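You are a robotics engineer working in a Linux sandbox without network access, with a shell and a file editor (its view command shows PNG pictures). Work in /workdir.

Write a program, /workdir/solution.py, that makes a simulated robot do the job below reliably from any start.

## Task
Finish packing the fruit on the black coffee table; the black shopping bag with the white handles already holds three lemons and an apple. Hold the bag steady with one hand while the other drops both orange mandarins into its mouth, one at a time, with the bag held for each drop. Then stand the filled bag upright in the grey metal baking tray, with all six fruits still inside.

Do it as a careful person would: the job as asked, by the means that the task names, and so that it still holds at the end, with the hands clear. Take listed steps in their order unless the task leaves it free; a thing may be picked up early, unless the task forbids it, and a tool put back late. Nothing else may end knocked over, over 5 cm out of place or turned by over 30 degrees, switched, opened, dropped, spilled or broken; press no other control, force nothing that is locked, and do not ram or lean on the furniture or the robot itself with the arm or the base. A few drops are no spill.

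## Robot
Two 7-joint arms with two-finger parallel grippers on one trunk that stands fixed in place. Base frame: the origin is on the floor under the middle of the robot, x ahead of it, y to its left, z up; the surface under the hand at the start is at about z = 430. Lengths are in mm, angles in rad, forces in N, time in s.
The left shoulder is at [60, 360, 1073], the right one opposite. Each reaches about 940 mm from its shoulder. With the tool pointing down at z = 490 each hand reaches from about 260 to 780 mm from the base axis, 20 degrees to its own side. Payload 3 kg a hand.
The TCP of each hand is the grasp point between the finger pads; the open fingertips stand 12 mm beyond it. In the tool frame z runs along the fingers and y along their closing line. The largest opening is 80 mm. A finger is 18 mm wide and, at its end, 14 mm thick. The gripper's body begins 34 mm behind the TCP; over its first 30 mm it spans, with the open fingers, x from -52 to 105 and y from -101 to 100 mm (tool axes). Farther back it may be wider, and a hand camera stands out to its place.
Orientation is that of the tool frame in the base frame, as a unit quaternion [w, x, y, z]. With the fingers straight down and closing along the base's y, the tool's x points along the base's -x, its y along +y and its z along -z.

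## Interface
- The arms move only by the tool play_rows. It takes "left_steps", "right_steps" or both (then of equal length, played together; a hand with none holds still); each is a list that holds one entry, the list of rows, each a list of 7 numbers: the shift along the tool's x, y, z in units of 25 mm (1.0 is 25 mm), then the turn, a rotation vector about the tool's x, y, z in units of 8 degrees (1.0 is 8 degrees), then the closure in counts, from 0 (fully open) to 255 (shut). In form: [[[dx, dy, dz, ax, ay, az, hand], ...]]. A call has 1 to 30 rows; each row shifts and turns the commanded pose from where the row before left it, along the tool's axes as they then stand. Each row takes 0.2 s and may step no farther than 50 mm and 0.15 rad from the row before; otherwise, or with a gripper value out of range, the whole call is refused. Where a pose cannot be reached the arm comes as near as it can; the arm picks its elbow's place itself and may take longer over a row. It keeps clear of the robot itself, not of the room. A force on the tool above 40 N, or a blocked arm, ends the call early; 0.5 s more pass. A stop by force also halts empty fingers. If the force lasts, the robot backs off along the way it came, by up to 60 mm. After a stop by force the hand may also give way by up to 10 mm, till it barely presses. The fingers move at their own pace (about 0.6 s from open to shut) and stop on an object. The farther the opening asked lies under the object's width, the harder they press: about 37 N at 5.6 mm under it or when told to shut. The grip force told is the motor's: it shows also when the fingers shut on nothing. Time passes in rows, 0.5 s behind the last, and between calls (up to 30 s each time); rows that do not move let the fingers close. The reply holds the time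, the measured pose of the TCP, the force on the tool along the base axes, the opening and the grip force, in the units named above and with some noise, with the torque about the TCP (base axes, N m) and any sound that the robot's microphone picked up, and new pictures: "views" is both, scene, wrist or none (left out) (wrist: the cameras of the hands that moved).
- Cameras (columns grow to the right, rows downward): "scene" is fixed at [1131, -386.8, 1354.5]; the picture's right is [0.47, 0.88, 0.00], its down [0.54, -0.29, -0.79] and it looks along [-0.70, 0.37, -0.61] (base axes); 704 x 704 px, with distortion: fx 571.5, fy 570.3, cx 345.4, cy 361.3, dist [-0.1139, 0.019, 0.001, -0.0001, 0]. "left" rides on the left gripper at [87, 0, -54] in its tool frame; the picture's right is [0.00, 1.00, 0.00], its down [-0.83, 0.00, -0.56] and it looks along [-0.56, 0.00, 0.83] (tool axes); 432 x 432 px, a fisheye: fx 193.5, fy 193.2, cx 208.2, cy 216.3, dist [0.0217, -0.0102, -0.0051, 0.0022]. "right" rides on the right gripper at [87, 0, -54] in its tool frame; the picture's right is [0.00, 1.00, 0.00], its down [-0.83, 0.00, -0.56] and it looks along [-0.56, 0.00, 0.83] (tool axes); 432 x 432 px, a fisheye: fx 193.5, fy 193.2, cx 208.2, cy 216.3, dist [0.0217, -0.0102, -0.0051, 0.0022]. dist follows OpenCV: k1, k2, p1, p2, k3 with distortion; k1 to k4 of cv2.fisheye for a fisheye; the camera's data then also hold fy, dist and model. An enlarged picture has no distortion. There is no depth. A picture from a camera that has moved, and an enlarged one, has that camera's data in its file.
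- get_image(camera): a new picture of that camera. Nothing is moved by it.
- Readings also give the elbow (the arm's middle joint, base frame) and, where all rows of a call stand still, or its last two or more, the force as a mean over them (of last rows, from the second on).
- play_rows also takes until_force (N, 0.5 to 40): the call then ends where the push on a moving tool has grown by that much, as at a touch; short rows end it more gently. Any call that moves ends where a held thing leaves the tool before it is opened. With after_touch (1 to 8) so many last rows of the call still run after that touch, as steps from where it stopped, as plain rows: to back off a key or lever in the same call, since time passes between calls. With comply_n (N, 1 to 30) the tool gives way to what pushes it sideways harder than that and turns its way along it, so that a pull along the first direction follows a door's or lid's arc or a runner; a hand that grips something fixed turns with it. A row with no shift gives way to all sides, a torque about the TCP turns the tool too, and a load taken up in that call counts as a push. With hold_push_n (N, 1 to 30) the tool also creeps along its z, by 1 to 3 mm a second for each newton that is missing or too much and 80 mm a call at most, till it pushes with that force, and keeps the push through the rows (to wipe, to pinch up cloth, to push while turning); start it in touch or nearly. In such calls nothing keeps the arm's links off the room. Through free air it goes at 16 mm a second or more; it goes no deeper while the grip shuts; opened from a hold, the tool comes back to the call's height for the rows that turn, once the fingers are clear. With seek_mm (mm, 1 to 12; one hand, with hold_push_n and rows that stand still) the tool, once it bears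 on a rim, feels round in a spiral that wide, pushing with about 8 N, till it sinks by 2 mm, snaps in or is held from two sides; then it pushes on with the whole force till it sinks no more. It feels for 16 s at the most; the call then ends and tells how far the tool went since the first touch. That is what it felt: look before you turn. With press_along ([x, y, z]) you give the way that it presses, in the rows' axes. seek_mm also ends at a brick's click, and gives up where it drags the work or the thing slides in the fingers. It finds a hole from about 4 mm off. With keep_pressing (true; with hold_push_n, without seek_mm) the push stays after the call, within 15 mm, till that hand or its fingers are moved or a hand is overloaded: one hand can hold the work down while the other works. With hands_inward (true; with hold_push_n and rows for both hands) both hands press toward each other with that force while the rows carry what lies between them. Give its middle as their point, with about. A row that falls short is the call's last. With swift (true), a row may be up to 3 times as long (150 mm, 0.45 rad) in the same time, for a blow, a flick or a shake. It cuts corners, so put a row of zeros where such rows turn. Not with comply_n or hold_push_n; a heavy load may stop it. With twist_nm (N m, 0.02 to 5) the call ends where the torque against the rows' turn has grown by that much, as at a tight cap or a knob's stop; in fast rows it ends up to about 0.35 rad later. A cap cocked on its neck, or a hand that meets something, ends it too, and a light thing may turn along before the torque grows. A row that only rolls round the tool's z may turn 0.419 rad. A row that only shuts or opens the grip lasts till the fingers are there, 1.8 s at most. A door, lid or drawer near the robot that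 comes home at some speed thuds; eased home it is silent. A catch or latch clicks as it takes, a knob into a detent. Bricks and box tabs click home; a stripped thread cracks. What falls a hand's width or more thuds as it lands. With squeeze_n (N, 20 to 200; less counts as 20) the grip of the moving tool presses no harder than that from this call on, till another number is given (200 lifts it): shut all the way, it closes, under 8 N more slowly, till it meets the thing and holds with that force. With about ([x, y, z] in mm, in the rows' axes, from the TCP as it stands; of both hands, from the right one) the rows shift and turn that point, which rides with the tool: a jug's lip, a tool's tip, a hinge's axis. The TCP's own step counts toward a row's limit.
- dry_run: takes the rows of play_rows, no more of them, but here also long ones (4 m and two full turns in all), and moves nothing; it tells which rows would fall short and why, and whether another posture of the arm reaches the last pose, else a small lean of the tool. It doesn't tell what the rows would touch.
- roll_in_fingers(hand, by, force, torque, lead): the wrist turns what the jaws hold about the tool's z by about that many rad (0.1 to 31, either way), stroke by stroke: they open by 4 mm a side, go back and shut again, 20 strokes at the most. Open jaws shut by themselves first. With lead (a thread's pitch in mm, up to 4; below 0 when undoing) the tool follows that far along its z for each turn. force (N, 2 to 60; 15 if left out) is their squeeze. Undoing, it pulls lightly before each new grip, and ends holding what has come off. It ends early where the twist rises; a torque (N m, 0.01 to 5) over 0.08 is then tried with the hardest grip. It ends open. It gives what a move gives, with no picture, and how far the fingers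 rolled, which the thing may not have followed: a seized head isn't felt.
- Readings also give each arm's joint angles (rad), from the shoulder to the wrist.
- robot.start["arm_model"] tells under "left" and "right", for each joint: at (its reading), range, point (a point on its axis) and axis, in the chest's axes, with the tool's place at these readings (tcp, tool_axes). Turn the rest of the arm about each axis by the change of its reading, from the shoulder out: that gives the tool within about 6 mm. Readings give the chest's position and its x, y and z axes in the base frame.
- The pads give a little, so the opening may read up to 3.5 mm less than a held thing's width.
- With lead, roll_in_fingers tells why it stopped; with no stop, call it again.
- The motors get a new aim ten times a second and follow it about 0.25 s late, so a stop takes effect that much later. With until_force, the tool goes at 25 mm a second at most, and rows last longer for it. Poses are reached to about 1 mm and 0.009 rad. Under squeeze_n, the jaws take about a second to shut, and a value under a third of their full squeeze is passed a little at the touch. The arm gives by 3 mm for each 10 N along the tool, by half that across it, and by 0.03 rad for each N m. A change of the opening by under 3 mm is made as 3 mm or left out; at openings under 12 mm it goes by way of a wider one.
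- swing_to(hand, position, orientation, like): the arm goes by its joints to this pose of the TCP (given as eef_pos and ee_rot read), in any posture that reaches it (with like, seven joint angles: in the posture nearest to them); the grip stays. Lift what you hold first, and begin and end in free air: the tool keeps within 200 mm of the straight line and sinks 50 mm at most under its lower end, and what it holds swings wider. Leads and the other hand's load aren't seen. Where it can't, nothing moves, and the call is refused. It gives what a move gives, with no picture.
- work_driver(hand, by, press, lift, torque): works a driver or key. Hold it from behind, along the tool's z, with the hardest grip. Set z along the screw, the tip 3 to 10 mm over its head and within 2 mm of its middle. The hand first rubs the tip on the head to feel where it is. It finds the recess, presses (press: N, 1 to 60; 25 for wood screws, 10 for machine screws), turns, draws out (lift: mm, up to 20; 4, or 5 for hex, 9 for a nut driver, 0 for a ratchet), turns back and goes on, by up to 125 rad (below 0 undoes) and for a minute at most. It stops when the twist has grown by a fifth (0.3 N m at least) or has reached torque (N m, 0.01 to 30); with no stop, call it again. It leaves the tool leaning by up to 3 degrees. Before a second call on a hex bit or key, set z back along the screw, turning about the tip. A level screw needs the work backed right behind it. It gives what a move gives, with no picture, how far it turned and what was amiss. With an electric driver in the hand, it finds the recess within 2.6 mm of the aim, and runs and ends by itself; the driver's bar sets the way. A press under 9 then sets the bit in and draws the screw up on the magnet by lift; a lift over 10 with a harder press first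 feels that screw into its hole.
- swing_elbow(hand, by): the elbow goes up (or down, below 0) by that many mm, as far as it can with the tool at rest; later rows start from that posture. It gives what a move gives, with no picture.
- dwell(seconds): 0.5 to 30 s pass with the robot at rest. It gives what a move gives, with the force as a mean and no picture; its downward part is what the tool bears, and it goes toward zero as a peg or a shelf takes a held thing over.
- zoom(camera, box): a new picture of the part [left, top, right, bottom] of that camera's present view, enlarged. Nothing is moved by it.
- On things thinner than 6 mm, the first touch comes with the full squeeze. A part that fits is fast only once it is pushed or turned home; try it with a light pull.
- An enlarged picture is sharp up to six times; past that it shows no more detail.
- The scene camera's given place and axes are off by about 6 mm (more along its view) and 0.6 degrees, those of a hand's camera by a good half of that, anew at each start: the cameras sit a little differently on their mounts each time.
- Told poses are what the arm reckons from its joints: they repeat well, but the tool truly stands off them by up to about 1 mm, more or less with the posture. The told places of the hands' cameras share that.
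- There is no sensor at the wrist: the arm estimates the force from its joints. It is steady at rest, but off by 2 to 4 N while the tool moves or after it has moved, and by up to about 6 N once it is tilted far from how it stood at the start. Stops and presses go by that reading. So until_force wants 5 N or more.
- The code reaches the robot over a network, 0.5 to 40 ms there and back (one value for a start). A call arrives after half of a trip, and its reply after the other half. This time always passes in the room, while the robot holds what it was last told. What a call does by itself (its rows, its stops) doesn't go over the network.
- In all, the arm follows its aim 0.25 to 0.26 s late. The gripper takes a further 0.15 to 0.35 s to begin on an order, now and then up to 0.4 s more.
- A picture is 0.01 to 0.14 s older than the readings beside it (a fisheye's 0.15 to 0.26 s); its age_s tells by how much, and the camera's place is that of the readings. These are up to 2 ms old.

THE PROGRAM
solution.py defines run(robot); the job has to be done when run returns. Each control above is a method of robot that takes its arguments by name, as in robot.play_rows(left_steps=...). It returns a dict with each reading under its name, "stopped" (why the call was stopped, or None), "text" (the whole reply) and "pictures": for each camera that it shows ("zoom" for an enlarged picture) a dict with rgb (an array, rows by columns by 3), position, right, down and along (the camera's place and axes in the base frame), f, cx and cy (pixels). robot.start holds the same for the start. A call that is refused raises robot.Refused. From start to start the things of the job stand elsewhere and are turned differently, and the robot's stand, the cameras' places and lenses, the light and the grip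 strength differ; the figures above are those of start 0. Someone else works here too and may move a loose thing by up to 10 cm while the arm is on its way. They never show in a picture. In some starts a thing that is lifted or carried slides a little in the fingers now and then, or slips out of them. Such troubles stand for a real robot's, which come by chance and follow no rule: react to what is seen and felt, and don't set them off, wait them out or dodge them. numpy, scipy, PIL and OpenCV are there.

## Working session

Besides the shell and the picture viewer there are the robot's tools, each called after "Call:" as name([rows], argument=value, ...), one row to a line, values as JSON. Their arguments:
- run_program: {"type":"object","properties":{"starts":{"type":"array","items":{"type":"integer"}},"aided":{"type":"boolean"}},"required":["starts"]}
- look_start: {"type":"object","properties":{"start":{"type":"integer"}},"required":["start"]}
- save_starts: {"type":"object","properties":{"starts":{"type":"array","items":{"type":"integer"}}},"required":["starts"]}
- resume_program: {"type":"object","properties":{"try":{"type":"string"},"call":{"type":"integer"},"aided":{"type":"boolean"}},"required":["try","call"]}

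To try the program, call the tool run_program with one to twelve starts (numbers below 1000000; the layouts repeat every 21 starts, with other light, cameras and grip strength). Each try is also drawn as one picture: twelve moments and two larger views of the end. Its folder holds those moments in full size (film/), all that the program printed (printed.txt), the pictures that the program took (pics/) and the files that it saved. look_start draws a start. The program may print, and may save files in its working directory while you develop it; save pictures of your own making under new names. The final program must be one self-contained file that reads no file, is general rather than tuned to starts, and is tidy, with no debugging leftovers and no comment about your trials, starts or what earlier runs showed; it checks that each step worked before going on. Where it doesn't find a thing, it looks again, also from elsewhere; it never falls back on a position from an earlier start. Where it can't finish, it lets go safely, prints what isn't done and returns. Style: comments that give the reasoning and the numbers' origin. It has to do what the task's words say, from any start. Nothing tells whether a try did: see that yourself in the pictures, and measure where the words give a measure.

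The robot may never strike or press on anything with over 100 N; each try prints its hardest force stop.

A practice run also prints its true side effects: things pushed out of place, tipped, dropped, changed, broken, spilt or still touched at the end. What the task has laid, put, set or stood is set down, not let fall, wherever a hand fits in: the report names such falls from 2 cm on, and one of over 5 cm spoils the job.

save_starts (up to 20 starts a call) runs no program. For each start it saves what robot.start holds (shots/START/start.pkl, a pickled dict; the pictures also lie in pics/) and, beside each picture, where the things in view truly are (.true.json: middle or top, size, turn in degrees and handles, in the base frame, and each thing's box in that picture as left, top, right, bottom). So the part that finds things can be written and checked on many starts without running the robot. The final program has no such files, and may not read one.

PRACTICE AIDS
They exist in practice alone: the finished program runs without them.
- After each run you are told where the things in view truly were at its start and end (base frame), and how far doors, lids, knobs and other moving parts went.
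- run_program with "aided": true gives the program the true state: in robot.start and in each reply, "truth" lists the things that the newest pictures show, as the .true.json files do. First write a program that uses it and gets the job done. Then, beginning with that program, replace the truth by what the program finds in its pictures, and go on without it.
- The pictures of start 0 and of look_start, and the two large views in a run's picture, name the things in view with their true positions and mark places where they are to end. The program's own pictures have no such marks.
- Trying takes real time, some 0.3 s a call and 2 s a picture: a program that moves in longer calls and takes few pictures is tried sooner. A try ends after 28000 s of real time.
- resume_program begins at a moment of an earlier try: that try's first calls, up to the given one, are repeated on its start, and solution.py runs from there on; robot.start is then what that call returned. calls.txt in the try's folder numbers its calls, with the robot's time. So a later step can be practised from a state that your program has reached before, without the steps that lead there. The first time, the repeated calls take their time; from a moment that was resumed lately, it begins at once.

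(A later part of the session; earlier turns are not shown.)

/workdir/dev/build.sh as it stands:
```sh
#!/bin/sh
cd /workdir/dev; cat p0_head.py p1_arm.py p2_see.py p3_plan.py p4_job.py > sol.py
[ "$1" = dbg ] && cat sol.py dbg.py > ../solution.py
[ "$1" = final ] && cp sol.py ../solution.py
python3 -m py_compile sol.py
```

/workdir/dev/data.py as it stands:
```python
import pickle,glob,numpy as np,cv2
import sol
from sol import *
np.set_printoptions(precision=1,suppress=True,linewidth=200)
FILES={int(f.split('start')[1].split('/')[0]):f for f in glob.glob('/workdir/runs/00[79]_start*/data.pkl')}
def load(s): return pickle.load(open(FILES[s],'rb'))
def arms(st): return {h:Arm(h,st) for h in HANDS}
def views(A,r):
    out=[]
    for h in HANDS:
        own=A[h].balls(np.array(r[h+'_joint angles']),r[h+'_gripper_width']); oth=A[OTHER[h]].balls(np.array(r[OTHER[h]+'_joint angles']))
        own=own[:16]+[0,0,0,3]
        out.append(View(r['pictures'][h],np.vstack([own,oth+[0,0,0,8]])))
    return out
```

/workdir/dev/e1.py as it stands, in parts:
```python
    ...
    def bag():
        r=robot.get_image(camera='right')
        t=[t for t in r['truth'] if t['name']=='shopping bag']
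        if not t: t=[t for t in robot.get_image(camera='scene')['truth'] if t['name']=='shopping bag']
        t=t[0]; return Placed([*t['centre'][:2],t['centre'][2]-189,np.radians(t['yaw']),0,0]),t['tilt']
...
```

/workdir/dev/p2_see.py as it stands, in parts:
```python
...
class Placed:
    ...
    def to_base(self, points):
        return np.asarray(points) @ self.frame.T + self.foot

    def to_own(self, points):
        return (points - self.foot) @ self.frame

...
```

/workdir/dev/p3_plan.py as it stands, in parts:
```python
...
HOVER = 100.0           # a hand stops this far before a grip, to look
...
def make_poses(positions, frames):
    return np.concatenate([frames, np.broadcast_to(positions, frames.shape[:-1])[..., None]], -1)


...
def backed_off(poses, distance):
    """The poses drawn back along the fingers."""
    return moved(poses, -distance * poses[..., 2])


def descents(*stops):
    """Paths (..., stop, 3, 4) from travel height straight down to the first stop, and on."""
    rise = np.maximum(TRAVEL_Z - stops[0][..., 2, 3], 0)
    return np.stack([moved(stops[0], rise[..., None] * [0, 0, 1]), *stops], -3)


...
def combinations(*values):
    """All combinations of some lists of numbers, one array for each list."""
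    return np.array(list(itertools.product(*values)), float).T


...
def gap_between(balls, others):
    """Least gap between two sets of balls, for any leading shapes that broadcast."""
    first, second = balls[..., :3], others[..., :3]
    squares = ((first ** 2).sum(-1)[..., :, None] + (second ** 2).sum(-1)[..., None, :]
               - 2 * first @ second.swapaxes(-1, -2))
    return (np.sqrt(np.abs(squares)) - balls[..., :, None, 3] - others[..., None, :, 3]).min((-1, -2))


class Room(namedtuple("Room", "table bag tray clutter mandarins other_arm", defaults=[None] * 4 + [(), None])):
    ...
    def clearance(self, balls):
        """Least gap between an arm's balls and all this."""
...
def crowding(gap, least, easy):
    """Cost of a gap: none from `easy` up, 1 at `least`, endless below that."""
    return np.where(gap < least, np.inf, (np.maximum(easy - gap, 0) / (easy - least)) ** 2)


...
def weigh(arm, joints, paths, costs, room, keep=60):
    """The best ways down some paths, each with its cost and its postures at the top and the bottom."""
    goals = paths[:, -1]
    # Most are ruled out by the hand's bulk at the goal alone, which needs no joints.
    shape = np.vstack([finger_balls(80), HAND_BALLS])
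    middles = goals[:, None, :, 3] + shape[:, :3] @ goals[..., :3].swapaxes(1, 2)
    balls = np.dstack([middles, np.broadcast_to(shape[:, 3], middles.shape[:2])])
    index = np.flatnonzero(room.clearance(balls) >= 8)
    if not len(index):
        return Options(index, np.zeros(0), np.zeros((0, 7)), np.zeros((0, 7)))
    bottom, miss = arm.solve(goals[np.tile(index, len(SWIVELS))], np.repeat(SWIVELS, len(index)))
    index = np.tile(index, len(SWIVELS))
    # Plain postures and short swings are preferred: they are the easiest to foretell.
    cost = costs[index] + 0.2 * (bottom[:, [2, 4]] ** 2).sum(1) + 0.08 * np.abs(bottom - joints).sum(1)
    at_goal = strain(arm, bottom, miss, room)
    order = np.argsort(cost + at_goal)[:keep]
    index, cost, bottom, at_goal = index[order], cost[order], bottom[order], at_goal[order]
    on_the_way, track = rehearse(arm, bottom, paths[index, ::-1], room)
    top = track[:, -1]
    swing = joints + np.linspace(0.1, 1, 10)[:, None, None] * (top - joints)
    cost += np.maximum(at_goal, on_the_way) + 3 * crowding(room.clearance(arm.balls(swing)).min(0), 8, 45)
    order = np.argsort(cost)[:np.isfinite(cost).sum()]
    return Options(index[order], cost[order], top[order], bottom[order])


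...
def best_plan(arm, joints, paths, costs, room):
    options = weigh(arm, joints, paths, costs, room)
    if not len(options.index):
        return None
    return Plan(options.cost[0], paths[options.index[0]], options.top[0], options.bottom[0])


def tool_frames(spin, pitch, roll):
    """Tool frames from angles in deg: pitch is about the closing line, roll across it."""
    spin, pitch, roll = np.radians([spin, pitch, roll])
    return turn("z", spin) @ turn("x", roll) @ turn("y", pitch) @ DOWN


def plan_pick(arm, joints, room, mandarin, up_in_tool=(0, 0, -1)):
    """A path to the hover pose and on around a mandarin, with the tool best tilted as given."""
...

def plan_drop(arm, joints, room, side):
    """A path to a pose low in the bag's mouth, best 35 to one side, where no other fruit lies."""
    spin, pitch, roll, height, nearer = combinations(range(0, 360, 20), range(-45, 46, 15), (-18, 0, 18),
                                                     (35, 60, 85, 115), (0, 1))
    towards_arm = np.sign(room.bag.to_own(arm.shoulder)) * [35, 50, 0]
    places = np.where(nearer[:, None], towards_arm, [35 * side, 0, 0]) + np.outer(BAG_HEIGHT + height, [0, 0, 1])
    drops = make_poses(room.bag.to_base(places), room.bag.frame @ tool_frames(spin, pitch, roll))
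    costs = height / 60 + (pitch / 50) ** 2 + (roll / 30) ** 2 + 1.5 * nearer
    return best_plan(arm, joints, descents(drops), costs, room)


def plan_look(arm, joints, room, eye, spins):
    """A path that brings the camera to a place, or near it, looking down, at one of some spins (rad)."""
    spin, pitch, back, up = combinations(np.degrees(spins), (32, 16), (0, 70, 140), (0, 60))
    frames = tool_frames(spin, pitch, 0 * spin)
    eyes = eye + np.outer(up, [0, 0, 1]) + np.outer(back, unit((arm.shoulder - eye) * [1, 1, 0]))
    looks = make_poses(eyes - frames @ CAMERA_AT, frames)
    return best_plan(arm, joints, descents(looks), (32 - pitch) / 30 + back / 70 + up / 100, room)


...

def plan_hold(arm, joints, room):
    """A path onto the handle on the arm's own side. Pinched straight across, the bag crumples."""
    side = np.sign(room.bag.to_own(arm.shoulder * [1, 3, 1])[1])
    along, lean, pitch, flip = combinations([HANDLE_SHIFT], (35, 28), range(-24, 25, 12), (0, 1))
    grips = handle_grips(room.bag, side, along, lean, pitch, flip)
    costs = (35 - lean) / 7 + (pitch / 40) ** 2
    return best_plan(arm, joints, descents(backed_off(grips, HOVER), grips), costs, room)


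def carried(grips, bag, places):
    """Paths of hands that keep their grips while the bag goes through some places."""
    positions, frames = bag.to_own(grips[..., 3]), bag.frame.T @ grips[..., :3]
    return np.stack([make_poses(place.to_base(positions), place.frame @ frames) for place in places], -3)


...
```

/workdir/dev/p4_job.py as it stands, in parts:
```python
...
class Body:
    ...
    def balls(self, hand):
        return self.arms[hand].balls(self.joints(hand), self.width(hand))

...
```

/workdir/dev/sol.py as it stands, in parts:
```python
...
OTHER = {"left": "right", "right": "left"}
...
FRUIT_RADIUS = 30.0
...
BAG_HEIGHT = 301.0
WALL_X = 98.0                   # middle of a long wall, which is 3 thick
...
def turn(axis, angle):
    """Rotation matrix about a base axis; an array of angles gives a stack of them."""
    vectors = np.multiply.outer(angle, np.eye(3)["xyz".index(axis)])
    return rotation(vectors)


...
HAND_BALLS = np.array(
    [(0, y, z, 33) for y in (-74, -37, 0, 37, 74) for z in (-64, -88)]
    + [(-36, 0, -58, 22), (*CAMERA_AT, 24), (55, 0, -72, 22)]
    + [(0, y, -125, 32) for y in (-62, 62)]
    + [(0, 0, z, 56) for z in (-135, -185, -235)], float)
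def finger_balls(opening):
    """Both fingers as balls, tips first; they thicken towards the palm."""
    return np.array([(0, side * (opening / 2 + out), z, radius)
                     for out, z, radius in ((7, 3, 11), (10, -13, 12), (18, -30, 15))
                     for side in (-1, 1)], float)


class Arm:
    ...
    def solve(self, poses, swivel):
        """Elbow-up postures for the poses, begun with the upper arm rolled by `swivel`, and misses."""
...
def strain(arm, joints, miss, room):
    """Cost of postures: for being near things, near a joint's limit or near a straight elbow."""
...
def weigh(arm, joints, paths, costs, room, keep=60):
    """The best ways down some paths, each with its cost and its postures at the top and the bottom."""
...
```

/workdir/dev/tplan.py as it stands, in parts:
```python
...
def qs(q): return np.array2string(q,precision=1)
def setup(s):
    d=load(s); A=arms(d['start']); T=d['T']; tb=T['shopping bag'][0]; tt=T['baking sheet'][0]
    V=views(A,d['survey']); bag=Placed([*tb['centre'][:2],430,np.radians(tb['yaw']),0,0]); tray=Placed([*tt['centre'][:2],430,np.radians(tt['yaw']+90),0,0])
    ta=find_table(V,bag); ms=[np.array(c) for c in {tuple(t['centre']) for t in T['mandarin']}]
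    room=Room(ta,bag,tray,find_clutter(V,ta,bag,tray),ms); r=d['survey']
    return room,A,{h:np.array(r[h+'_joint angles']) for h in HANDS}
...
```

View /workdir/start0/pics/000_scene.png

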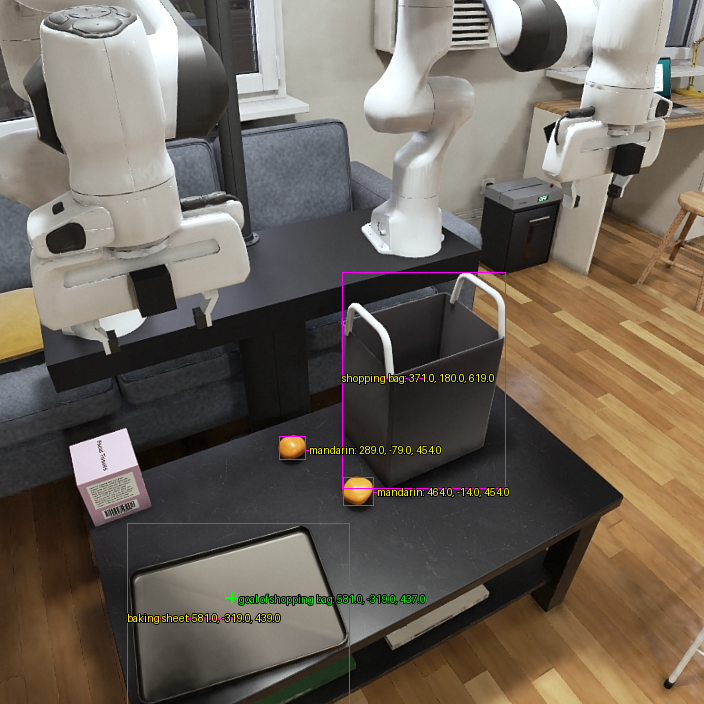

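```bash
cd /workdir/dev && cp p3_plan.py old/p3_ctx3.py && cp p4_job.py old/p4_ctx3.py && cp p2_see.py old/p2_ctx3.py && python3 - <<'E'
s=open('p3_plan.py').read()
a=s.index('def plan_drop'); b=s.index('def plan_look')
s=s[:a]+'''def plan_drop(arm, joints, room):
    """A path to a pose low over the bag's mouth, with a free fall past the holding hand."""
    x, y, height, spin, pitch, roll = combinations((-35, 0, 35), (-55, -25, 0, 25, 55), (30, 60, 95),
                                                   range(0, 360, 30), (-40, -20, 0, 20, 40), (-25, 0, 25))
    places = room.bag.to_base(np.c_[x, y, BAG_HEIGHT + height])
    drops = make_poses(places, room.bag.frame @ tool_frames(spin, pitch, roll))
    below = room.other_arm[:, 2] < places[:, 2:] + FRUIT_RADIUS
    beside = np.linalg.norm(places[:, None, :2] - room.other_arm[:, :2], axis=-1) - room.other_arm[:, 3]
    past_holder = np.where(below, beside, np.inf).min(1) - FRUIT_RADIUS
    costs = (height / 60 + (pitch / 50) ** 2 + (roll / 35) ** 2 + (x / 50) ** 2 + (y / 60) ** 2
             + crowding(past_holder, 12, 30))
    return best_plan(arm, joints, descents(drops), costs, room)


'''+s[b:]
a=s.index('def plan_hold'); b=s.index('def carried')
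s=s[:a]+'''def plan_hold(arm, joints, room, wall):
    """A path onto the rim of one long wall, near the end on the arm's own side, to leave the mouth free.

    A flat wall gives a firm pinch. A round handle does not, and pinching it crumples the bag.
    """
    end = np.sign(room.bag.to_own(arm.shoulder * [1, 3, 1])[1])
    along, lean, depth, spin = combinations((30, 45, 60), (-10, 0, 10, 20), (18, 12), (90, -90))
    frames = room.bag.frame @ turn("x", -end * np.radians(lean)) @ tool_frames(spin, 0 * spin, 0 * spin)
    grips = make_poses(room.bag.to_base(np.c_[wall * WALL_X + 0 * along, end * along, BAG_HEIGHT - depth]), frames)
    costs = (18 - depth) / 12 + (60 - along - lean) / 15
    return best_plan(arm, joints, descents(backed_off(grips, HOVER), grips), costs, room)


'''+s[b:]
s=s.replace("index = np.flatnonzero(room.clearance(balls) >= 8)","at_goal = costs + 3 * crowding(room.clearance(balls), 8, 35)\n    index = np.argsort(at_goal)[:min(np.isfinite(at_goal).sum(), 900)]")
open('p3_plan.py','w').write(s)
E
./build.sh; cat > tplan2.py <<'E'
from tplan import *
for s in map(int,sys.argv[1:]):
    room,A,Q=setup(s); ho='left' if room.bag.foot[1]>0 else 'right'; dr=OTHER[ho]; t0=time.time()
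    for wall in (-1,1):
        hp=plan_hold(A[ho],Q[ho],room._replace(other_arm=A[dr].balls(Q[dr])),wall)
        if hp is None: print(s,wall,'NO HOLD'); continue
        rh=room._replace(other_arm=A[ho].balls(hp.bottom,4)); g=hp.path[-1]
        o='%d %2d hold %.1f %s z%s x%.0f'%(s,wall,hp.cost,room.bag.to_own(g[:,3]).round(),(room.bag.frame.T@g[:,2]*57).round()[1],(room.bag.frame.T@g[:,0])[1])
        t=time.time(); p=plan_drop(A[dr],Q[dr],rh); t=time.time()-t
        o+=' | drop '+('NONE' if p is None else '%.1f %s z%s gap %.0f %.1fs'%(p.cost,room.bag.to_own(p.path[-1][:,3]).round(),(room.bag.frame.T@p.path[-1][:,2]*57).round()[:2],gap_between(A[dr].balls(p.bottom),rh.other_arm),t))
        o+=' | pick'
        for m in room.mandarins:
            p=plan_pick(A[dr],Q[dr],rh,m); o+=' NONE' if p is None else ' %.1f'%p.cost
        print(o)
E
python3 tplan2.py $(seq 0 20)
```

```text
0 -1 NO HOLD
0  1 hold 3.0 [ 98.  45. 289.] z-10.0 x-1 | drop NONE | pick 1.1 1.2
1 -1 hold 2.5 [-98.  60. 283.] z-10.0 x-1 | drop 2.2 [ 35.   0. 361.] z[-17.  10.] gap 44 0.7s | pick 1.0 0.9
1  1 hold 2.9 [ 98.  45. 289.] z-10.0 x-1 | drop NONE | pick 1.0 0.9
2 -1 NO HOLD
2  1 hold 2.9 [ 98.  45. 289.] z-10.0 x-1 | drop NONE | pick 1.1 2.5
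3 -1 hold 2.6 [-98.  60. 283.] z-10.0 x-1 | drop 2.2 [ 35.   0. 361.] z[-17.  10.] gap 44 0.7s | pick 1.2 1.0
3  1 hold 2.9 [ 98.  45. 289.] z-10.0 x-1 | drop NONE | pick 1.2 1.0
4 -1 hold 2.7 [-98.  60. 283.] z-10.0 x-1 | drop 2.2 [ 35.   0. 361.] z[-17.  10.] gap 44 0.9s | pick 1.0 1.0
4  1 hold 3.0 [ 98.  45. 289.] z-10.0 x-1 | drop NONE | pick 1.0 1.0
5 -1 NO HOLD
5  1 hold 2.9 [ 98.  45. 289.] z-10.0 x-1 | drop NONE | pick 0.9 0.9
6 -1 NO HOLD
6  1 hold 2.9 [ 98.  45. 289.] z-10.0 x-1 | drop NONE | pick 1.3 1.7
7 -1 NO HOLD
7  1 hold 2.9 [ 98.  45. 289.] z-10.0 x-1 | drop NONE | pick 1.2 NONE
8 -1 hold 2.0 [-98.  60. 289.] z0.0 x-1 | drop NONE | pick NONE NONE
8  1 hold 2.9 [ 98.  45. 289.] z-10.0 x-1 | drop 5.7 [  0. -55. 396.] z[ 0. 37.] gap 31 0.7s | pick NONE NONE
9 -1 hold 2.5 [-98.  60. 289.] z0.0 x-1 | drop 2.8 [ 35. -25. 396.] z[-17.  10.] gap 50 0.7s | pick 2.3 2.3
9  1 hold 2.9 [ 98.  45. 289.] z-10.0 x-1 | drop NONE | pick 2.3 2.3
10 -1 hold 4.4 [-98.  45. 289.] z-19.0 x-1 | drop 5.3 [ 35. -55. 396.] z[-32.  18.] gap 55 0.5s | pick 1.0 1.1
10  1 hold 2.9 [ 98.  45. 289.] z-10.0 x-1 | drop NONE | pick 1.0 1.1
11 -1 hold 2.4 [-98.  60. 283.] z-10.0 x-1 | drop 2.2 [ 35.   0. 361.] z[-17.  10.] gap 44 0.9s | pick 1.3 1.0
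11  1 hold 2.9 [ 98.  45. 289.] z-10.0 x-1 | drop NONE | pick 1.3 1.0
12 -1 hold 5.4 [-98.  45. 283.] z10.0 x1 | drop 3.7 [ 35. -55. 396.] z[-10.  17.] gap 54 0.7s | pick 0.9 1.4
12  1 hold 3.0 [ 98.  45. 289.] z-10.0 x-1 | drop NONE | pick 0.9 1.4
13 -1 NO HOLD
13  1 hold 3.0 [ 98.  60. 283.] z0.0 x-1 | drop NONE | pick 1.2 0.9
14 -1 NO HOLD
14  1 hold 2.9 [ 98.  45. 289.] z-10.0 x-1 | drop NONE | pick 1.0 1.7
15 -1 NO HOLD
15  1 hold 2.9 [ 98.  45. 289.] z-10.0 x-1 | drop NONE | pick NONE 1.4
16 -1 hold 2.5 [-98.  60. 283.] z-10.0 x-1 | drop 2.2 [ 35.   0. 361.] z[-17.  10.] gap 44 0.6s | pick 2.5 1.0
16  1 hold 2.9 [ 98.  45. 289.] z-10.0 x-1 | drop NONE | pick 2.5 1.0
17 -1 NO HOLD
17  1 hold 3.0 [ 98.  45. 289.] z-10.0 x-1 | drop NONE | pick 2.4 1.2
18 -1 NO HOLD
18  1 hold 3.0 [ 98.  45. 289.] z-10.0 x-1 | drop NONE | pick 3.2 1.0
19 -1 hold 6.7 [-98.  30. 283.] z10.0 x1 | drop 4.4 [ 35. -55. 396.] z[-28. -10.] gap 40 0.6s | pick 1.2 1.6
19  1 hold 3.0 [ 98.  45. 289.] z-10.0 x-1 | drop NONE | pick 1.2 1.6
20 -1 NO HOLD
20  1 hold 2.9 [ 98.  45. 289.] z-10.0 x-1 | drop NONE | pick 1.7 2.0
```

```bash
cd /workdir && for s in 1 5 6 10; do echo "== $s"; grep -n -B4 -A2 "STOP" runs/013_start$s/log.txt | grep -v "fit_\|centre_" | cut -c1-210; done; cat runs/014_start2/log.txt | cut -c1-170 | head -60
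```

```text
== 1
93-64 t117 play_ approach<grasp_bag<carry<stand_in_tray  | l [498, 309, 799] w79.9 F[0, -2, 1] q[-0.14, 0.34, 0.12, 2.46, 1.06, 0.67, -0.98] | r [498, 59, 799] w79.7 F[-1, 0, 0] q[-0.07, 0.8, 0.79, 2.2, 0.28, 0
94-65 t117 get_i view<see_bag<grasp_bag<carry<stand_in_tray  left s[498, 182, 619, 0, 0] m[499, 228, 462, 132, 103] m[558, 181, 462, 132, 77] b[603, -350, 439, 97, 0] 
95-66 t117 get_i view<see_bag<grasp_bag<carry<stand_in_tray  right s[498, 182, 619, 0, 0] m[499, 228, 462, 132, 103] m[558, 181, 462, 132, 77] b[603, -350, 439, 97, 0] 
97:67 t121 play_ set_grip<grasp_bag<carry<stand_in_tray  | l [498, 308, 798] w13.3 F[2, -2, 0] | r [496, 62, 801] w12.6 F[-4, 4, 4] STOP stopped in row 2 (right hand): the force on the tool passed its limit at 
98-68 t122 play_ carry_to<carry<stand_in_tray  | l [497, 307, 829] w12.8 F[-1, -8, -5] | r [496, 61, 831] w12.8 F[1, 6, -5] 
99-69 t125 play_ carry_to<carry<stand_in_tray  | l [525, 148, 831] w12.8 F[-1, -5, -4] | r [532, -98, 835] w12.8 F[-2, 6, -6] 
== 5
27-8 t10 play_ approach<grasp_bag<pack  | l [447, 486, 856] w80.1 F[1, -1, 0] 
28-9 t13 play_ approach<grasp_bag<pack  | l [448, 446, 800] w80.1 F[1, -1, -2] q[-0.33, 0.3, -0.05, 2.5, 0.87, 0.8, -1.14] 
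29-10 t13 get_i view<see_bag<grasp_bag<pack  left s[440, 318, 619, 0, 0] m[528, 67, 454, 162, 0] m[383, 22, 454, 66, 0] b[583, -251, 439, -23, 0] 
31:11 t18 play_ set_grip<grasp_bag<pack  | l [448, 446, 799] w13.4 F[2, 2, 0] STOP stopped in row 4 (left hand): the force on the tool passed its limit at 40 N (the readings are from after the stop); the comman
32-     plan_pick (0.9, [0.74, 1.6, -0.0, 1.13, -0.0, 0.41, 0.11])
33:12 t19 swing enter<act<pick<pack  | r [576, -231, 991] w80.1 F[0, 6, -2] dq0.64 dp308.0 q[0.17, 0.32, 0.05, 1.81, 0.05, 1.49, 0.11] STOP stopped (left hand): the force on the tool passed its limit at 40 N (t
34-SETBACK stopped (left hand): the force on the tool passed its limit at 40 N (the readings are from after the stop); the commanded pose is now the measured one
35-13 t21 swing enter<park<survey  | r [565, -290, 1008] w80.1 F[0, 1, -1] dq0.02 dp0.4 q[0.11, 0.3, 0.0, 1.8, 0.06, 1.6, 0.1] 
--
121-77 t135 get_i view<carry<stand_in_tray  right s[530, -19, 654, 39, 0] m[506, -42, 494, -131, 0] m[523, 20, 498, -108, 76] b[583, -251, 439, -23, 0] 
122-78 t140 play_ carry_to<carry<stand_in_tray  | l [472, -202, 831] w13.4 F[4, -1, -4] | r [700, -302, 832] w13.0 F[-3, 3, -4] 
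123-79 t140 get_i view<carry<stand_in_tray  left s[590, -251, 652, 66, 1] m[580, -282, 493, -105, 0] m[568, -219, 496, -81, 77] b[583, -251, 439, -23, 0] 
124-80 t140 get_i view<carry<stand_in_tray  right s[590, -251, 653, 66, 1] m[580, -282, 493, -105, 0] m[568, -219, 496, -81, 77] b[583, -251, 439, -23, 0] 
125:81 t143 play_ set_down<carry<stand_in_tray  | l [472, -203, 816] w13.4 F[6, -3, -6] q[1.26, 0.75, -0.26, 1.86, 0.83, 0.12, 1.42] | r [700, -303, 815] w13.2 F[-2, 3, -4] q[-0.47, 0.99, 0.69, 1.43, -0.39, 1.2
126-82 t146 play_ set_grip<release<set_down<carry<stand_in_tra  | l [472, -203, 817] w79.9 F[1, -1, -1] | r [700, -303, 815] w80.1 F[-1, 1, -1] 
127-83 t147 play_ retreat<release<set_down<carry<stand_in_tray  | l [442, -166, 931] w79.9 F[1, 1, -1] | r [737, -319, 932] w80.1 F[0, -1, -1] 
== 6
32-11 t17 play_ set_grip<grasp_bag<pack  | l [448, 422, 799] w13.5 F[0, 1, 0] 
33-     plan_pick (1.3, [0.67, 1.67, -0.01, 1.01, -0.0, 0.32, 0.04])
34-12 t20 swing enter<act<pick<pack  | r [572, 42, 930] w80.1 F[-2, 1, 2] dq0.02 dp0.7 q[0.66, 0.41, 0.01, 1.93, -0.01, 0.66, 0.05] 
35:13 t21 play_ enter<act<pick<pack  | r [573, 40, 846] w80.1 F[-1, -1, -1] STOP stopped in row 4 (left hand): the force on the tool passed its limit at 40 N (the readings are from after the stop); the commande
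36-SETBACK stopped in row 4 (left hand): the force on the tool passed its limit at 40 N (the readings are from after the stop); the commanded pose is now the measured one
37:14 t22 play_ retreat<recover  | r [572, 41, 899] w80.1 F[0, 1, 0] STOP stopped in row 4 (left hand): the force on the tool passed its limit at 40 N (the readings are from after the stop); the commanded pose 
38-SETBACK stopped in row 4 (left hand): the force on the tool passed its limit at 40 N (the readings are from after the stop); the commanded pose is now the measured one
39:15 t23 play_ retreat<recover  | r [572, 40, 896] w80.1 F[0, 1, 1] STOP stopped in row 1 (left hand): the force on the tool passed its limit at 40 N (the readings are from after the stop); the commanded pose 
40-SETBACK stopped in row 1 (left hand): the force on the tool passed its limit at 40 N (the readings are from after the stop); the commanded pose is now the measured one
41-16 t24 play_ retreat<recover  | r [572, 41, 931] w80.1 F[0, 1, -2] 
== 10
193-65 t91 play_ approach<grasp_bag<pack  | l [451, 495, 856] w80.0 F[0, 0, 2] 
194-66 t94 play_ approach<grasp_bag<pack  | l [451, 455, 798] w80.0 F[0, 0, 3] q[-0.34, 0.32, -0.06, 2.48, 0.85, 0.81, -1.13] 
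195-67 t94 get_i view<see_bag<grasp_bag<pack  left s[440, 330, 619, 0, 0] m[600, 19, 454, 15, 0] m[377, 121, 454, -22, 0] b[527, -328, 439, -96, 0] 
197:68 t97 play_ set_grip<grasp_bag<pack  | l [451, 460, 805] w13.7 F[2, 1, 1] STOP stopped in row 4 (left hand): the force on the tool passed its limit at 40 N (the readings are from after the stop); the comma
198-     plan_pick (1.1, [0.62, 1.66, 0.0, 1.06, 0.0, 0.29, -0.01])
199-69 t100 swing enter<act<pick<pack  | r [586, 16, 930] w80.0 F[-1, -1, 0] dq0.02 dp1.5 q[0.61, 0.4, 0.01, 1.95, -0.01, 0.66, 0.01] 
8 deep sq20 open tilt 0 z430 | l [ -8.7 119.6  -9.9] w79.9 g0 F[0. 1. 1.] | r [  -8.6 -119.6  -10.7] w79.9 g0 F[ 0.  0. -2.]  
13 deep sq20 shut tilt 0 z431 | l [ -8.8 119.5 -11.4] w0.7 g1 F[ 0. -0. -3.] | r [  -8.4 -119.5  -12.1] w0.0 g0 F[ 2.  0. -3.]  
14 deep sq20[0, 0, 33] tilt 0 z463 | l [ -8.9 118.2 -11.1] w0.5 g1 F[ 0. -0. -4.] | r [  -9.4 -120.4  -12.2] w0.2 g1 F[ 1.  2. -5.]  
17 down tilt 0 z431 | l [ -8.5 119.  -12.2] w0.4 g0 F[-0. -2. -1.] | r [  -8.8 -119.6  -12.2] w0.0 g0 F[ 1.  3. -3.]  
21 free tilt 0 z430 | l [ -8.3 174.9  73.2] w79.9 g0 F[-1. -0.  1.] | r [  -8.5 -177.    71.8] w79.9 g0 F[ 2.  2. -1.]  
27 deep c215 open tilt 0 z430 | l [ -8.5 120.2 -10.1] w79.9 g0 F[-1.  1.  1.] | r [  -8.9 -120.   -10.2] w79.9 g0 F[ 1.  1. -2.]  
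32 deep c215 shut tilt 0 z430 | l [ -8.2 119.9 -10.2] w13.0 g0 F[-0.  0.  1.] | r [  -8.8 -120.3  -10.7] w12.2 g1 F[ 1. -0. -3.]  
33 deep c215[0, 0, 33] tilt 0 z462 | l [ -8.8 121.  -10.9] w13.3 g1 F[ 2.  2. -3.] | r [  -8.6 -118.6  -10.4] w12.4 g2 F[ 1.  1. -6.]  
36 down tilt 0 z431 | l [ -9.4 120.9 -11.9] w13.0 g0 F[0. 1. 0.] | r [  -9.3 -118.7  -11. ] w12.2 g1 F[ 2. -1. -4.]  
39 free tilt 0 z430 | l [ -9.9 178.4  72.1] w79.9 g0 F[1. 0. 0.] | r [ -10.3 -174.5   72.1] w79.9 g0 F[ 1.  1. -2.]  
45 deep sq20 l15 open tilt 0 z430 | l [ -8.3 123.7 -11.6] w79.9 g0 F[0. 0. 2.] | r [  -8.6 -124.1  -11.2] w79.9 g0 F[ 2.  1. -0.]  
50 deep sq20 l15 shut tilt 0 z432 | l [ -7.7 123.7 -15. ] w0.0 g34 F[ 2.  1. -3.] | r [  -7.6 -123.8  -14.8] w0.0 g34 F[ 2. -1. -4.]  
52 deep sq20 l15[0, 0, 33] tilt 0 z464 | l [ -7.7 123.2 -14.2] w0.0 g33 F[ 0. -1. -2.] | r [  -8.  -124.   -13.9] w0.0 g34 F[ 0.  2. -6.]  
54 down tilt 0 z432 | l [ -9.  123.5 -14.7] w0.0 g33 F[-1. -3. -2.] | r [  -5.4 -123.9  -14.6] w0.0 g33 F[ 1.  4. -4.]  
59 free tilt 0 z430 | l [ -7.7 146.5  85. ] w79.9 g0 F[-0.  0.  0.] | r [  -7.4 -154.5   84.4] w79.9 g0 F[ 1.  1. -3.]  
69 rim shut tilt 0 z430 | r [-107.    -0.1  -94.1] w3.1 g43 F[ 1. -1. -1.]  
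71 rim[0, 0, 60] tilt 0 z429 | r [-86.1  -0.2 -33.2] w0.0 g33 F[ 2.  1. -1.]  stopped in row 5 (right hand): the held thing left the tool; the comma
79 end tilt 0 z430 | r [-60.2  -0.   57.5] w79.7 g0 F[ 1.  0. -2.]  
```

```bash
cd /workdir/dev && cat > t15.py <<'E'
from tplan import *
import sol
sol.SWIVELS=(0,-.6,.6,-1.1,1.1)
for s in map(int,sys.argv[1:]):
    room,A,Q=setup(s); ho='left' if room.bag.foot[1]>0 else 'right'; dr=OTHER[ho]; t0=time.time(); bag=room.bag
    end = np.sign(bag.to_own(A[ho].shoulder * [1, 3, 1])[1])
    wall,along, lean, depth, spin = combinations((-1,1),(15,30, 45, 60), (-20,-10, 0, 10, 20,30), (18, 12), (90, -90))
    frames = bag.frame @ turn("x", -end * np.radians(lean)) @ tool_frames(spin, 0 * spin, 0 * spin)
    grips = make_poses(bag.to_base(np.c_[wall * WALL_X, end * along, BAG_HEIGHT - depth]), frames)
    H=weigh(A[ho],Q[ho],descents(backed_off(grips,HOVER),grips),(18-depth)/12,room,keep=200)
    x, y, height, spin2, pitch, roll = combinations((-35, 0, 35), (0,25,55), (30, 60, 95),range(0, 360, 30), (-60,-40, -20, 0, 20, 40,60), (-25, 0, 25))
    places = bag.to_base(np.c_[x, -end*y, BAG_HEIGHT + height])
    drops = make_poses(places, bag.frame @ tool_frames(spin2, pitch, roll))
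    costs = (height / 60 + (pitch / 50) ** 2 + (roll / 35) ** 2 + (x / 50) ** 2 + (y / 60) ** 2)
    ok=np.isfinite(costs)
    shape = np.vstack([finger_balls(80), HAND_BALLS])
    mid = drops[:, None, :, 3] + shape[:, :3] @ drops[..., :3].swapaxes(1, 2)
    balls = np.dstack([mid, np.broadcast_to(shape[:, 3], mid.shape[:2])])
    idx=np.flatnonzero(room.clearance(balls)>=12)
    q,miss=A[dr].solve(drops[idx],np.zeros(len(idx))); c=strain(A[dr],q,miss,room)+costs[idx]; k=np.isfinite(c); idx,q,c=idx[k],q[k],c[k]
    db=A[dr].balls(q); hb=A[ho].balls(H.bottom,4)
    for w in (-1,1):
        best=None
        for i in np.flatnonzero(wall[H.index]==w):
            g=gap_between(db,hb[i]); tot=H.cost[i]+c+3*crowding(g,23,50); j=tot.argmin()
            if best is None or tot[j]<best[0]: best=(tot[j],i,j,g[j],g.max())
        if best is None: print(s,w,'no hold'); continue
        t,i,j,g,gm=best; k=H.index[i]; m=idx[j]
        print(s,w,'%.1f'%t,'hold %.1f'%H.cost[i],along[k],lean[k],depth[k],spin[k],qs(H.bottom[i]),'drop',x[m],y[m],height[m],(bag.frame.T@drops[m][:,2]*57).round()[:2],'gap %.0f max %.0f'%(g,gm))
E
python3 t15.py $(seq 0 20)
```

```text
0 -1 no hold
0 1 6.0 hold 2.5 30.0 10.0 12.0 90.0 [ 0.5  0.6 -0.1  2.4  1.2  0.2  0.9] drop -35.0 25.0 60.0 [41.  2.] gap 40 max 52
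1 -1 4.9 hold 2.4 45.0 10.0 12.0 90.0 [-0.1  0.5  0.5  2.7  0.5 -0.1  1.4] drop 35.0 25.0 95.0 [-17.  10.] gap 50 max 84
1 1 6.1 hold 2.6 45.0 10.0 12.0 90.0 [0.2 0.7 0.  2.1 0.5 0.3 1.4] drop -35.0 25.0 60.0 [41.  2.] gap 40 max 48
2 -1 no hold
2 1 5.9 hold 2.5 30.0 10.0 12.0 90.0 [ 0.5  0.6 -0.4  2.3  1.1  0.4  0.8] drop -35.0 25.0 60.0 [41.  2.] gap 40 max 56
3 -1 4.9 hold 2.5 45.0 10.0 12.0 90.0 [-0.1  0.5  0.5  2.7  0.5 -0.2  1.4] drop 35.0 25.0 95.0 [-17.  10.] gap 50 max 84
3 1 6.1 hold 2.6 45.0 10.0 12.0 90.0 [0.2 0.7 0.  2.2 0.5 0.3 1.4] drop -35.0 25.0 60.0 [41.  2.] gap 40 max 49
4 -1 4.9 hold 2.5 45.0 10.0 12.0 90.0 [ 0.   0.6  0.5  2.7  0.4 -0.2  1.6] drop 35.0 25.0 95.0 [-17.  10.] gap 50 max 84
4 1 6.2 hold 2.6 45.0 10.0 12.0 90.0 [0.3 0.7 0.1 2.2 0.5 0.3 1.4] drop -35.0 25.0 60.0 [41.  2.] gap 39 max 43
5 -1 no hold
5 1 5.9 hold 2.5 30.0 10.0 12.0 90.0 [ 0.5  0.6 -0.4  2.3  1.1  0.4  0.7] drop -35.0 25.0 60.0 [41.  2.] gap 40 max 56
6 -1 no hold
6 1 5.9 hold 2.5 30.0 10.0 12.0 90.0 [ 0.5  0.6 -0.4  2.3  1.1  0.4  0.7] drop -35.0 25.0 60.0 [41.  2.] gap 40 max 56
7 -1 no hold
7 1 5.9 hold 2.5 30.0 10.0 12.0 90.0 [ 0.5  0.6 -0.4  2.3  1.1  0.4  0.7] drop -35.0 25.0 60.0 [41.  2.] gap 40 max 56
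8 -1 5.7 hold 2.2 45.0 10.0 12.0 90.0 [ 0.1  1.1 -0.1  1.3  0.4  0.8  1.3] drop 35.0 25.0 60.0 [-41.   2.] gap 40 max 48
8 1 8.2 hold 2.7 45.0 10.0 12.0 90.0 [-0.4  0.7  0.3  2.2 -0.2  0.3  1.7] drop 0.0 55.0 95.0 [-10.  28.] gap 42 max 42
9 -1 5.0 hold 2.5 60.0 0.0 12.0 90.0 [ 0.2  0.5  0.1  2.8  0.3 -0.1  1.6] drop 35.0 25.0 95.0 [-17.  10.] gap 50 max 78
9 1 6.1 hold 2.6 45.0 10.0 12.0 90.0 [0.1 0.7 0.1 2.2 0.5 0.3 1.3] drop -35.0 25.0 60.0 [41.  2.] gap 40 max 56
10 -1 no hold
10 1 5.9 hold 2.4 30.0 10.0 12.0 90.0 [ 0.5  0.7 -0.4  2.3  1.1  0.5  0.7] drop -35.0 25.0 60.0 [41.  2.] gap 40 max 56
11 -1 4.8 hold 2.4 45.0 10.0 12.0 90.0 [-0.1  0.5  0.5  2.7  0.5 -0.1  1.4] drop 35.0 25.0 95.0 [-17.  10.] gap 50 max 84
11 1 6.1 hold 2.6 45.0 10.0 12.0 90.0 [0.2 0.7 0.  2.1 0.5 0.3 1.4] drop -35.0 25.0 60.0 [41.  2.] gap 40 max 48
12 -1 6.5 hold 3.1 30.0 -10.0 12.0 -90.0 [ 0.8  0.5 -0.4  2.8 -0.6 -0.1 -0.6] drop 35.0 25.0 95.0 [-32.  18.] gap 39 max 47
12 1 5.9 hold 2.5 30.0 10.0 12.0 90.0 [ 0.6  0.7 -0.3  2.3  1.1  0.4  0.9] drop -35.0 25.0 60.0 [41.  2.] gap 40 max 52
13 -1 no hold
13 1 6.1 hold 2.9 45.0 10.0 12.0 90.0 [0.2 0.5 0.1 2.6 1.3 0.1 0.6] drop -35.0 25.0 60.0 [ 28. -10.] gap 35 max 65
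14 -1 no hold
14 1 5.9 hold 2.5 30.0 10.0 12.0 90.0 [ 0.5  0.6 -0.4  2.3  1.1  0.4  0.7] drop -35.0 25.0 60.0 [41.  2.] gap 40 max 56
15 -1 no hold
15 1 5.9 hold 2.5 30.0 10.0 12.0 90.0 [ 0.5  0.6 -0.4  2.3  1.1  0.4  0.7] drop -35.0 25.0 60.0 [41.  2.] gap 40 max 56
16 -1 4.8 hold 2.4 45.0 10.0 12.0 90.0 [ 0.   0.6  0.5  2.7  0.5 -0.2  1.6] drop 35.0 25.0 95.0 [-17.  10.] gap 50 max 84
16 1 6.2 hold 2.6 45.0 10.0 12.0 90.0 [0.3 0.7 0.  2.1 0.5 0.3 1.4] drop -35.0 25.0 60.0 [41.  2.] gap 39 max 43
17 -1 7.5 hold 3.4 15.0 -10.0 12.0 -90.0 [ 1.   0.5 -0.3  2.9 -0.1 -0.1 -0.7] drop 35.0 0.0 95.0 [-37.   0.] gap 32 max 40
17 1 6.1 hold 2.5 30.0 10.0 12.0 90.0 [ 0.6  0.6 -0.2  2.4  1.1  0.3  0.9] drop -35.0 25.0 60.0 [41.  2.] gap 39 max 51
18 -1 no hold
18 1 5.9 hold 2.5 30.0 10.0 12.0 90.0 [0.3 0.5 0.  2.5 1.2 0.2 0.7] drop -35.0 25.0 60.0 [41.  2.] gap 40 max 56
19 -1 7.2 hold 3.1 15.0 -10.0 12.0 -90.0 [ 0.9  0.5 -0.4  2.8 -0.6 -0.  -0.4] drop 35.0 0.0 95.0 [-37.   0.] gap 32 max 40
19 1 6.1 hold 2.5 30.0 10.0 12.0 90.0 [ 0.6  0.6 -0.2  2.4  1.1  0.3  0.9] drop -35.0 25.0 60.0 [41.  2.] gap 38 max 52
20 -1 7.5 hold 3.1 15.0 -10.0 12.0 -90.0 [ 0.8  0.5 -0.5  2.8 -0.6 -0.1 -0.6] drop 35.0 25.0 95.0 [-32.  18.] gap 31 max 40
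20 1 5.9 hold 2.5 30.0 10.0 12.0 90.0 [ 0.6  0.7 -0.4  2.3  1.1  0.4  0.8] drop -35.0 25.0 60.0 [41.  2.] gap 40 max 53
```

```bash
cd /workdir/dev && python3 - <<'E'
s=open('p3_plan.py').read()
a=s.index('def plan_drop'); b=s.index('def plan_look')
s=s[:a]+'''def plan_drop(arm, joints, room):
    """A path to a pose low over the half of the bag's mouth that the holding hand leaves free."""
    away_x, away_y = -np.sign(room.bag.to_own(room.other_arm[:2, :3].mean(0))[:2])
    x, y, height, lean_x, lean_y, spin = combinations((20, 38), (0, 25, 50), (35, 60, 90), (15, 30, 45, 60),
                                                      (-15, 0, 15, 30), range(0, 360, 30))
    frames = room.bag.frame @ tool_frames(0 * x, away_x * lean_x, -away_y * lean_y) @ turn("z", np.radians(spin))
    drops = make_poses(room.bag.to_base(np.c_[away_x * x, away_y * y, BAG_HEIGHT + height]), frames)
    # With a level closing line the mandarin falls straight, instead of rolling off the lower finger.
    costs = height / 60 + (lean_x / 60) ** 2 + (y / 50) ** 2 + (frames[:, 2, 1] / 0.4) ** 2
    return best_plan(arm, joints, descents(backed_off(drops, HOVER), drops), costs, room)


'''+s[b:]
a=s.index('def plan_hold'); b=s.index('def carried')
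s=s[:a]+'''def plan_hold(arm, joints, room, wall):
    """A path onto the rim of one long wall, towards the end on the arm's own side.

    A flat wall gives a firm pinch. A round handle does not, and pinching it crumples the bag.
    """
    end = np.sign(room.bag.to_own(arm.shoulder * [1, 3, 1])[1])
    along, lean, spin = combinations((15, 30, 45, 60), (-10, 0, 10, 20), (90, -90))
    frames = room.bag.frame @ turn("x", -end * np.radians(lean)) @ tool_frames(spin, 0 * spin, 0 * spin)
    # 12 under the rim the pads lie wholly on the wall, and the palm stays 22 over it.
    places = np.outer(along, [0, end, 0]) + [wall * WALL_X, 0, BAG_HEIGHT - 12]
    grips = make_poses(room.bag.to_base(places), frames)
    return best_plan(arm, joints, descents(backed_off(grips, HOVER), grips), (60 - along - lean) / 40, room)


'''+s[b:]
open('p3_plan.py','w').write(s)
E
./build.sh; python3 tplan2.py $(seq 0 20)
```

```text
0 -1 NO HOLD
0  1 hold 2.1 [ 98.  45. 289.] z0.0 x-1 | drop NONE | pick 1.1 1.2
1 -1 hold 2.1 [-98.  45. 289.] z-10.0 x-1 | drop 2.1 [ 38.   0. 391.] z[-15.  14.] gap 45 0.7s | pick 1.0 0.9
1  1 hold 1.9 [ 98.  45. 289.] z0.0 x-1 | drop NONE | pick 1.0 0.9
2 -1 NO HOLD
2  1 hold 1.8 [ 98.  45. 289.] z0.0 x-1 | drop NONE | pick 1.1 2.5
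3 -1 hold 2.1 [-98.  45. 289.] z-10.0 x-1 | drop 2.1 [ 38.   0. 391.] z[-15.  14.] gap 45 0.8s | pick 1.2 1.0
3  1 hold 1.9 [ 98.  45. 289.] z0.0 x-1 | drop NONE | pick 1.2 1.0
4 -1 hold 2.2 [-98.  45. 289.] z-10.0 x-1 | drop 2.0 [ 38.   0. 391.] z[-15.  14.] gap 45 0.7s | pick 1.0 1.0
4  1 hold 1.9 [ 98.  45. 289.] z0.0 x-1 | drop NONE | pick 1.0 1.0
5 -1 NO HOLD
5  1 hold 1.8 [ 98.  45. 289.] z0.0 x-1 | drop NONE | pick 0.9 0.9
6 -1 NO HOLD
6  1 hold 1.8 [ 98.  45. 289.] z0.0 x-1 | drop 10.8 [-38. -50. 391.] z[49. 14.] gap 24 0.2s | pick 1.3 1.7
7 -1 NO HOLD
7  1 hold 1.8 [ 98.  45. 289.] z0.0 x-1 | drop 9.9 [-38. -50. 391.] z[49. 14.] gap 26 0.2s | pick 1.2 NONE
8 -1 hold 1.5 [-98.  60. 289.] z0.0 x-1 | drop 7.4 [ 38. -50. 391.] z[-49.  14.] gap 28 0.3s | pick NONE NONE
8  1 hold 1.8 [ 98.  45. 289.] z0.0 x-1 | drop NONE | pick NONE NONE
9 -1 hold 2.0 [-98.  60. 289.] z0.0 x-1 | drop 2.3 [ 38. -25. 391.] z[-15.  14.] gap 52 0.9s | pick 2.3 2.3
9  1 hold 1.9 [ 98.  45. 289.] z0.0 x-1 | drop 9.7 [-38. -50. 391.] z[49. 14.] gap 31 0.2s | pick 2.3 2.3
10 -1 hold 4.1 [-98.  45. 289.] z-19.0 x-1 | drop 3.2 [ 38.   0. 391.] z[-28.  25.] gap 42 0.5s | pick 1.0 1.1
10  1 hold 1.8 [ 98.  45. 289.] z0.0 x-1 | drop 7.9 [-38. -50. 391.] z[49. 14.] gap 28 0.2s | pick 1.0 1.1
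11 -1 hold 2.0 [-98.  45. 289.] z-10.0 x-1 | drop 2.1 [ 38.   0. 391.] z[-15.  14.] gap 45 0.7s | pick 1.3 1.0
11  1 hold 1.9 [ 98.  45. 289.] z0.0 x-1 | drop NONE | pick 1.3 1.0
12 -1 hold 3.6 [-98.  30. 289.] z10.0 x1 | drop 3.0 [ 38. -25. 391.] z[-28.  13.] gap 38 0.3s | pick 0.9 1.4
12  1 hold 1.9 [ 98.  45. 289.] z0.0 x-1 | drop NONE | pick 0.9 1.4
13 -1 NO HOLD
13  1 hold 1.9 [ 98.  45. 289.] z0.0 x-1 | drop NONE | pick 1.2 0.9
14 -1 NO HOLD
14  1 hold 1.8 [ 98.  45. 289.] z0.0 x-1 | drop NONE | pick 1.0 1.7
15 -1 NO HOLD
15  1 hold 1.8 [ 98.  45. 289.] z0.0 x-1 | drop NONE | pick NONE 1.4
16 -1 hold 2.0 [-98.  45. 289.] z-10.0 x-1 | drop 2.0 [ 38.   0. 391.] z[-15.  14.] gap 45 0.8s | pick 2.5 1.0
16  1 hold 1.9 [ 98.  45. 289.] z0.0 x-1 | drop 11.2 [-38. -50. 361.] z[40. 10.] gap 23 0.2s | pick 2.5 1.0
17 -1 hold 4.3 [-98.  15. 289.] z10.0 x1 | drop 3.4 [ 38. -25. 391.] z[-28.  13.] gap 35 0.4s | pick 2.4 1.2
17  1 hold 1.9 [ 98.  45. 289.] z0.0 x-1 | drop NONE | pick 2.4 1.2
18 -1 NO HOLD
18  1 hold 1.9 [ 98.  45. 289.] z0.0 x-1 | drop NONE | pick 3.2 1.0
19 -1 hold 4.0 [-98.  15. 289.] z10.0 x1 | drop 3.4 [ 38. -25. 391.] z[-28.  13.] gap 35 0.4s | pick 1.2 1.6
19  1 hold 1.9 [ 98.  45. 289.] z0.0 x-1 | drop NONE | pick 1.2 1.6
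20 -1 hold 4.0 [-98.  15. 289.] z10.0 x1 | drop 3.4 [ 38. -25. 391.] z[-28.  13.] gap 35 0.3s | pick 1.7 2.0
20  1 hold 1.9 [ 98.  45. 289.] z0.0 x-1 | drop 9.5 [-38. -50. 361.] z[40. 10.] gap 24 0.2s | pick 1.7 2.0
```

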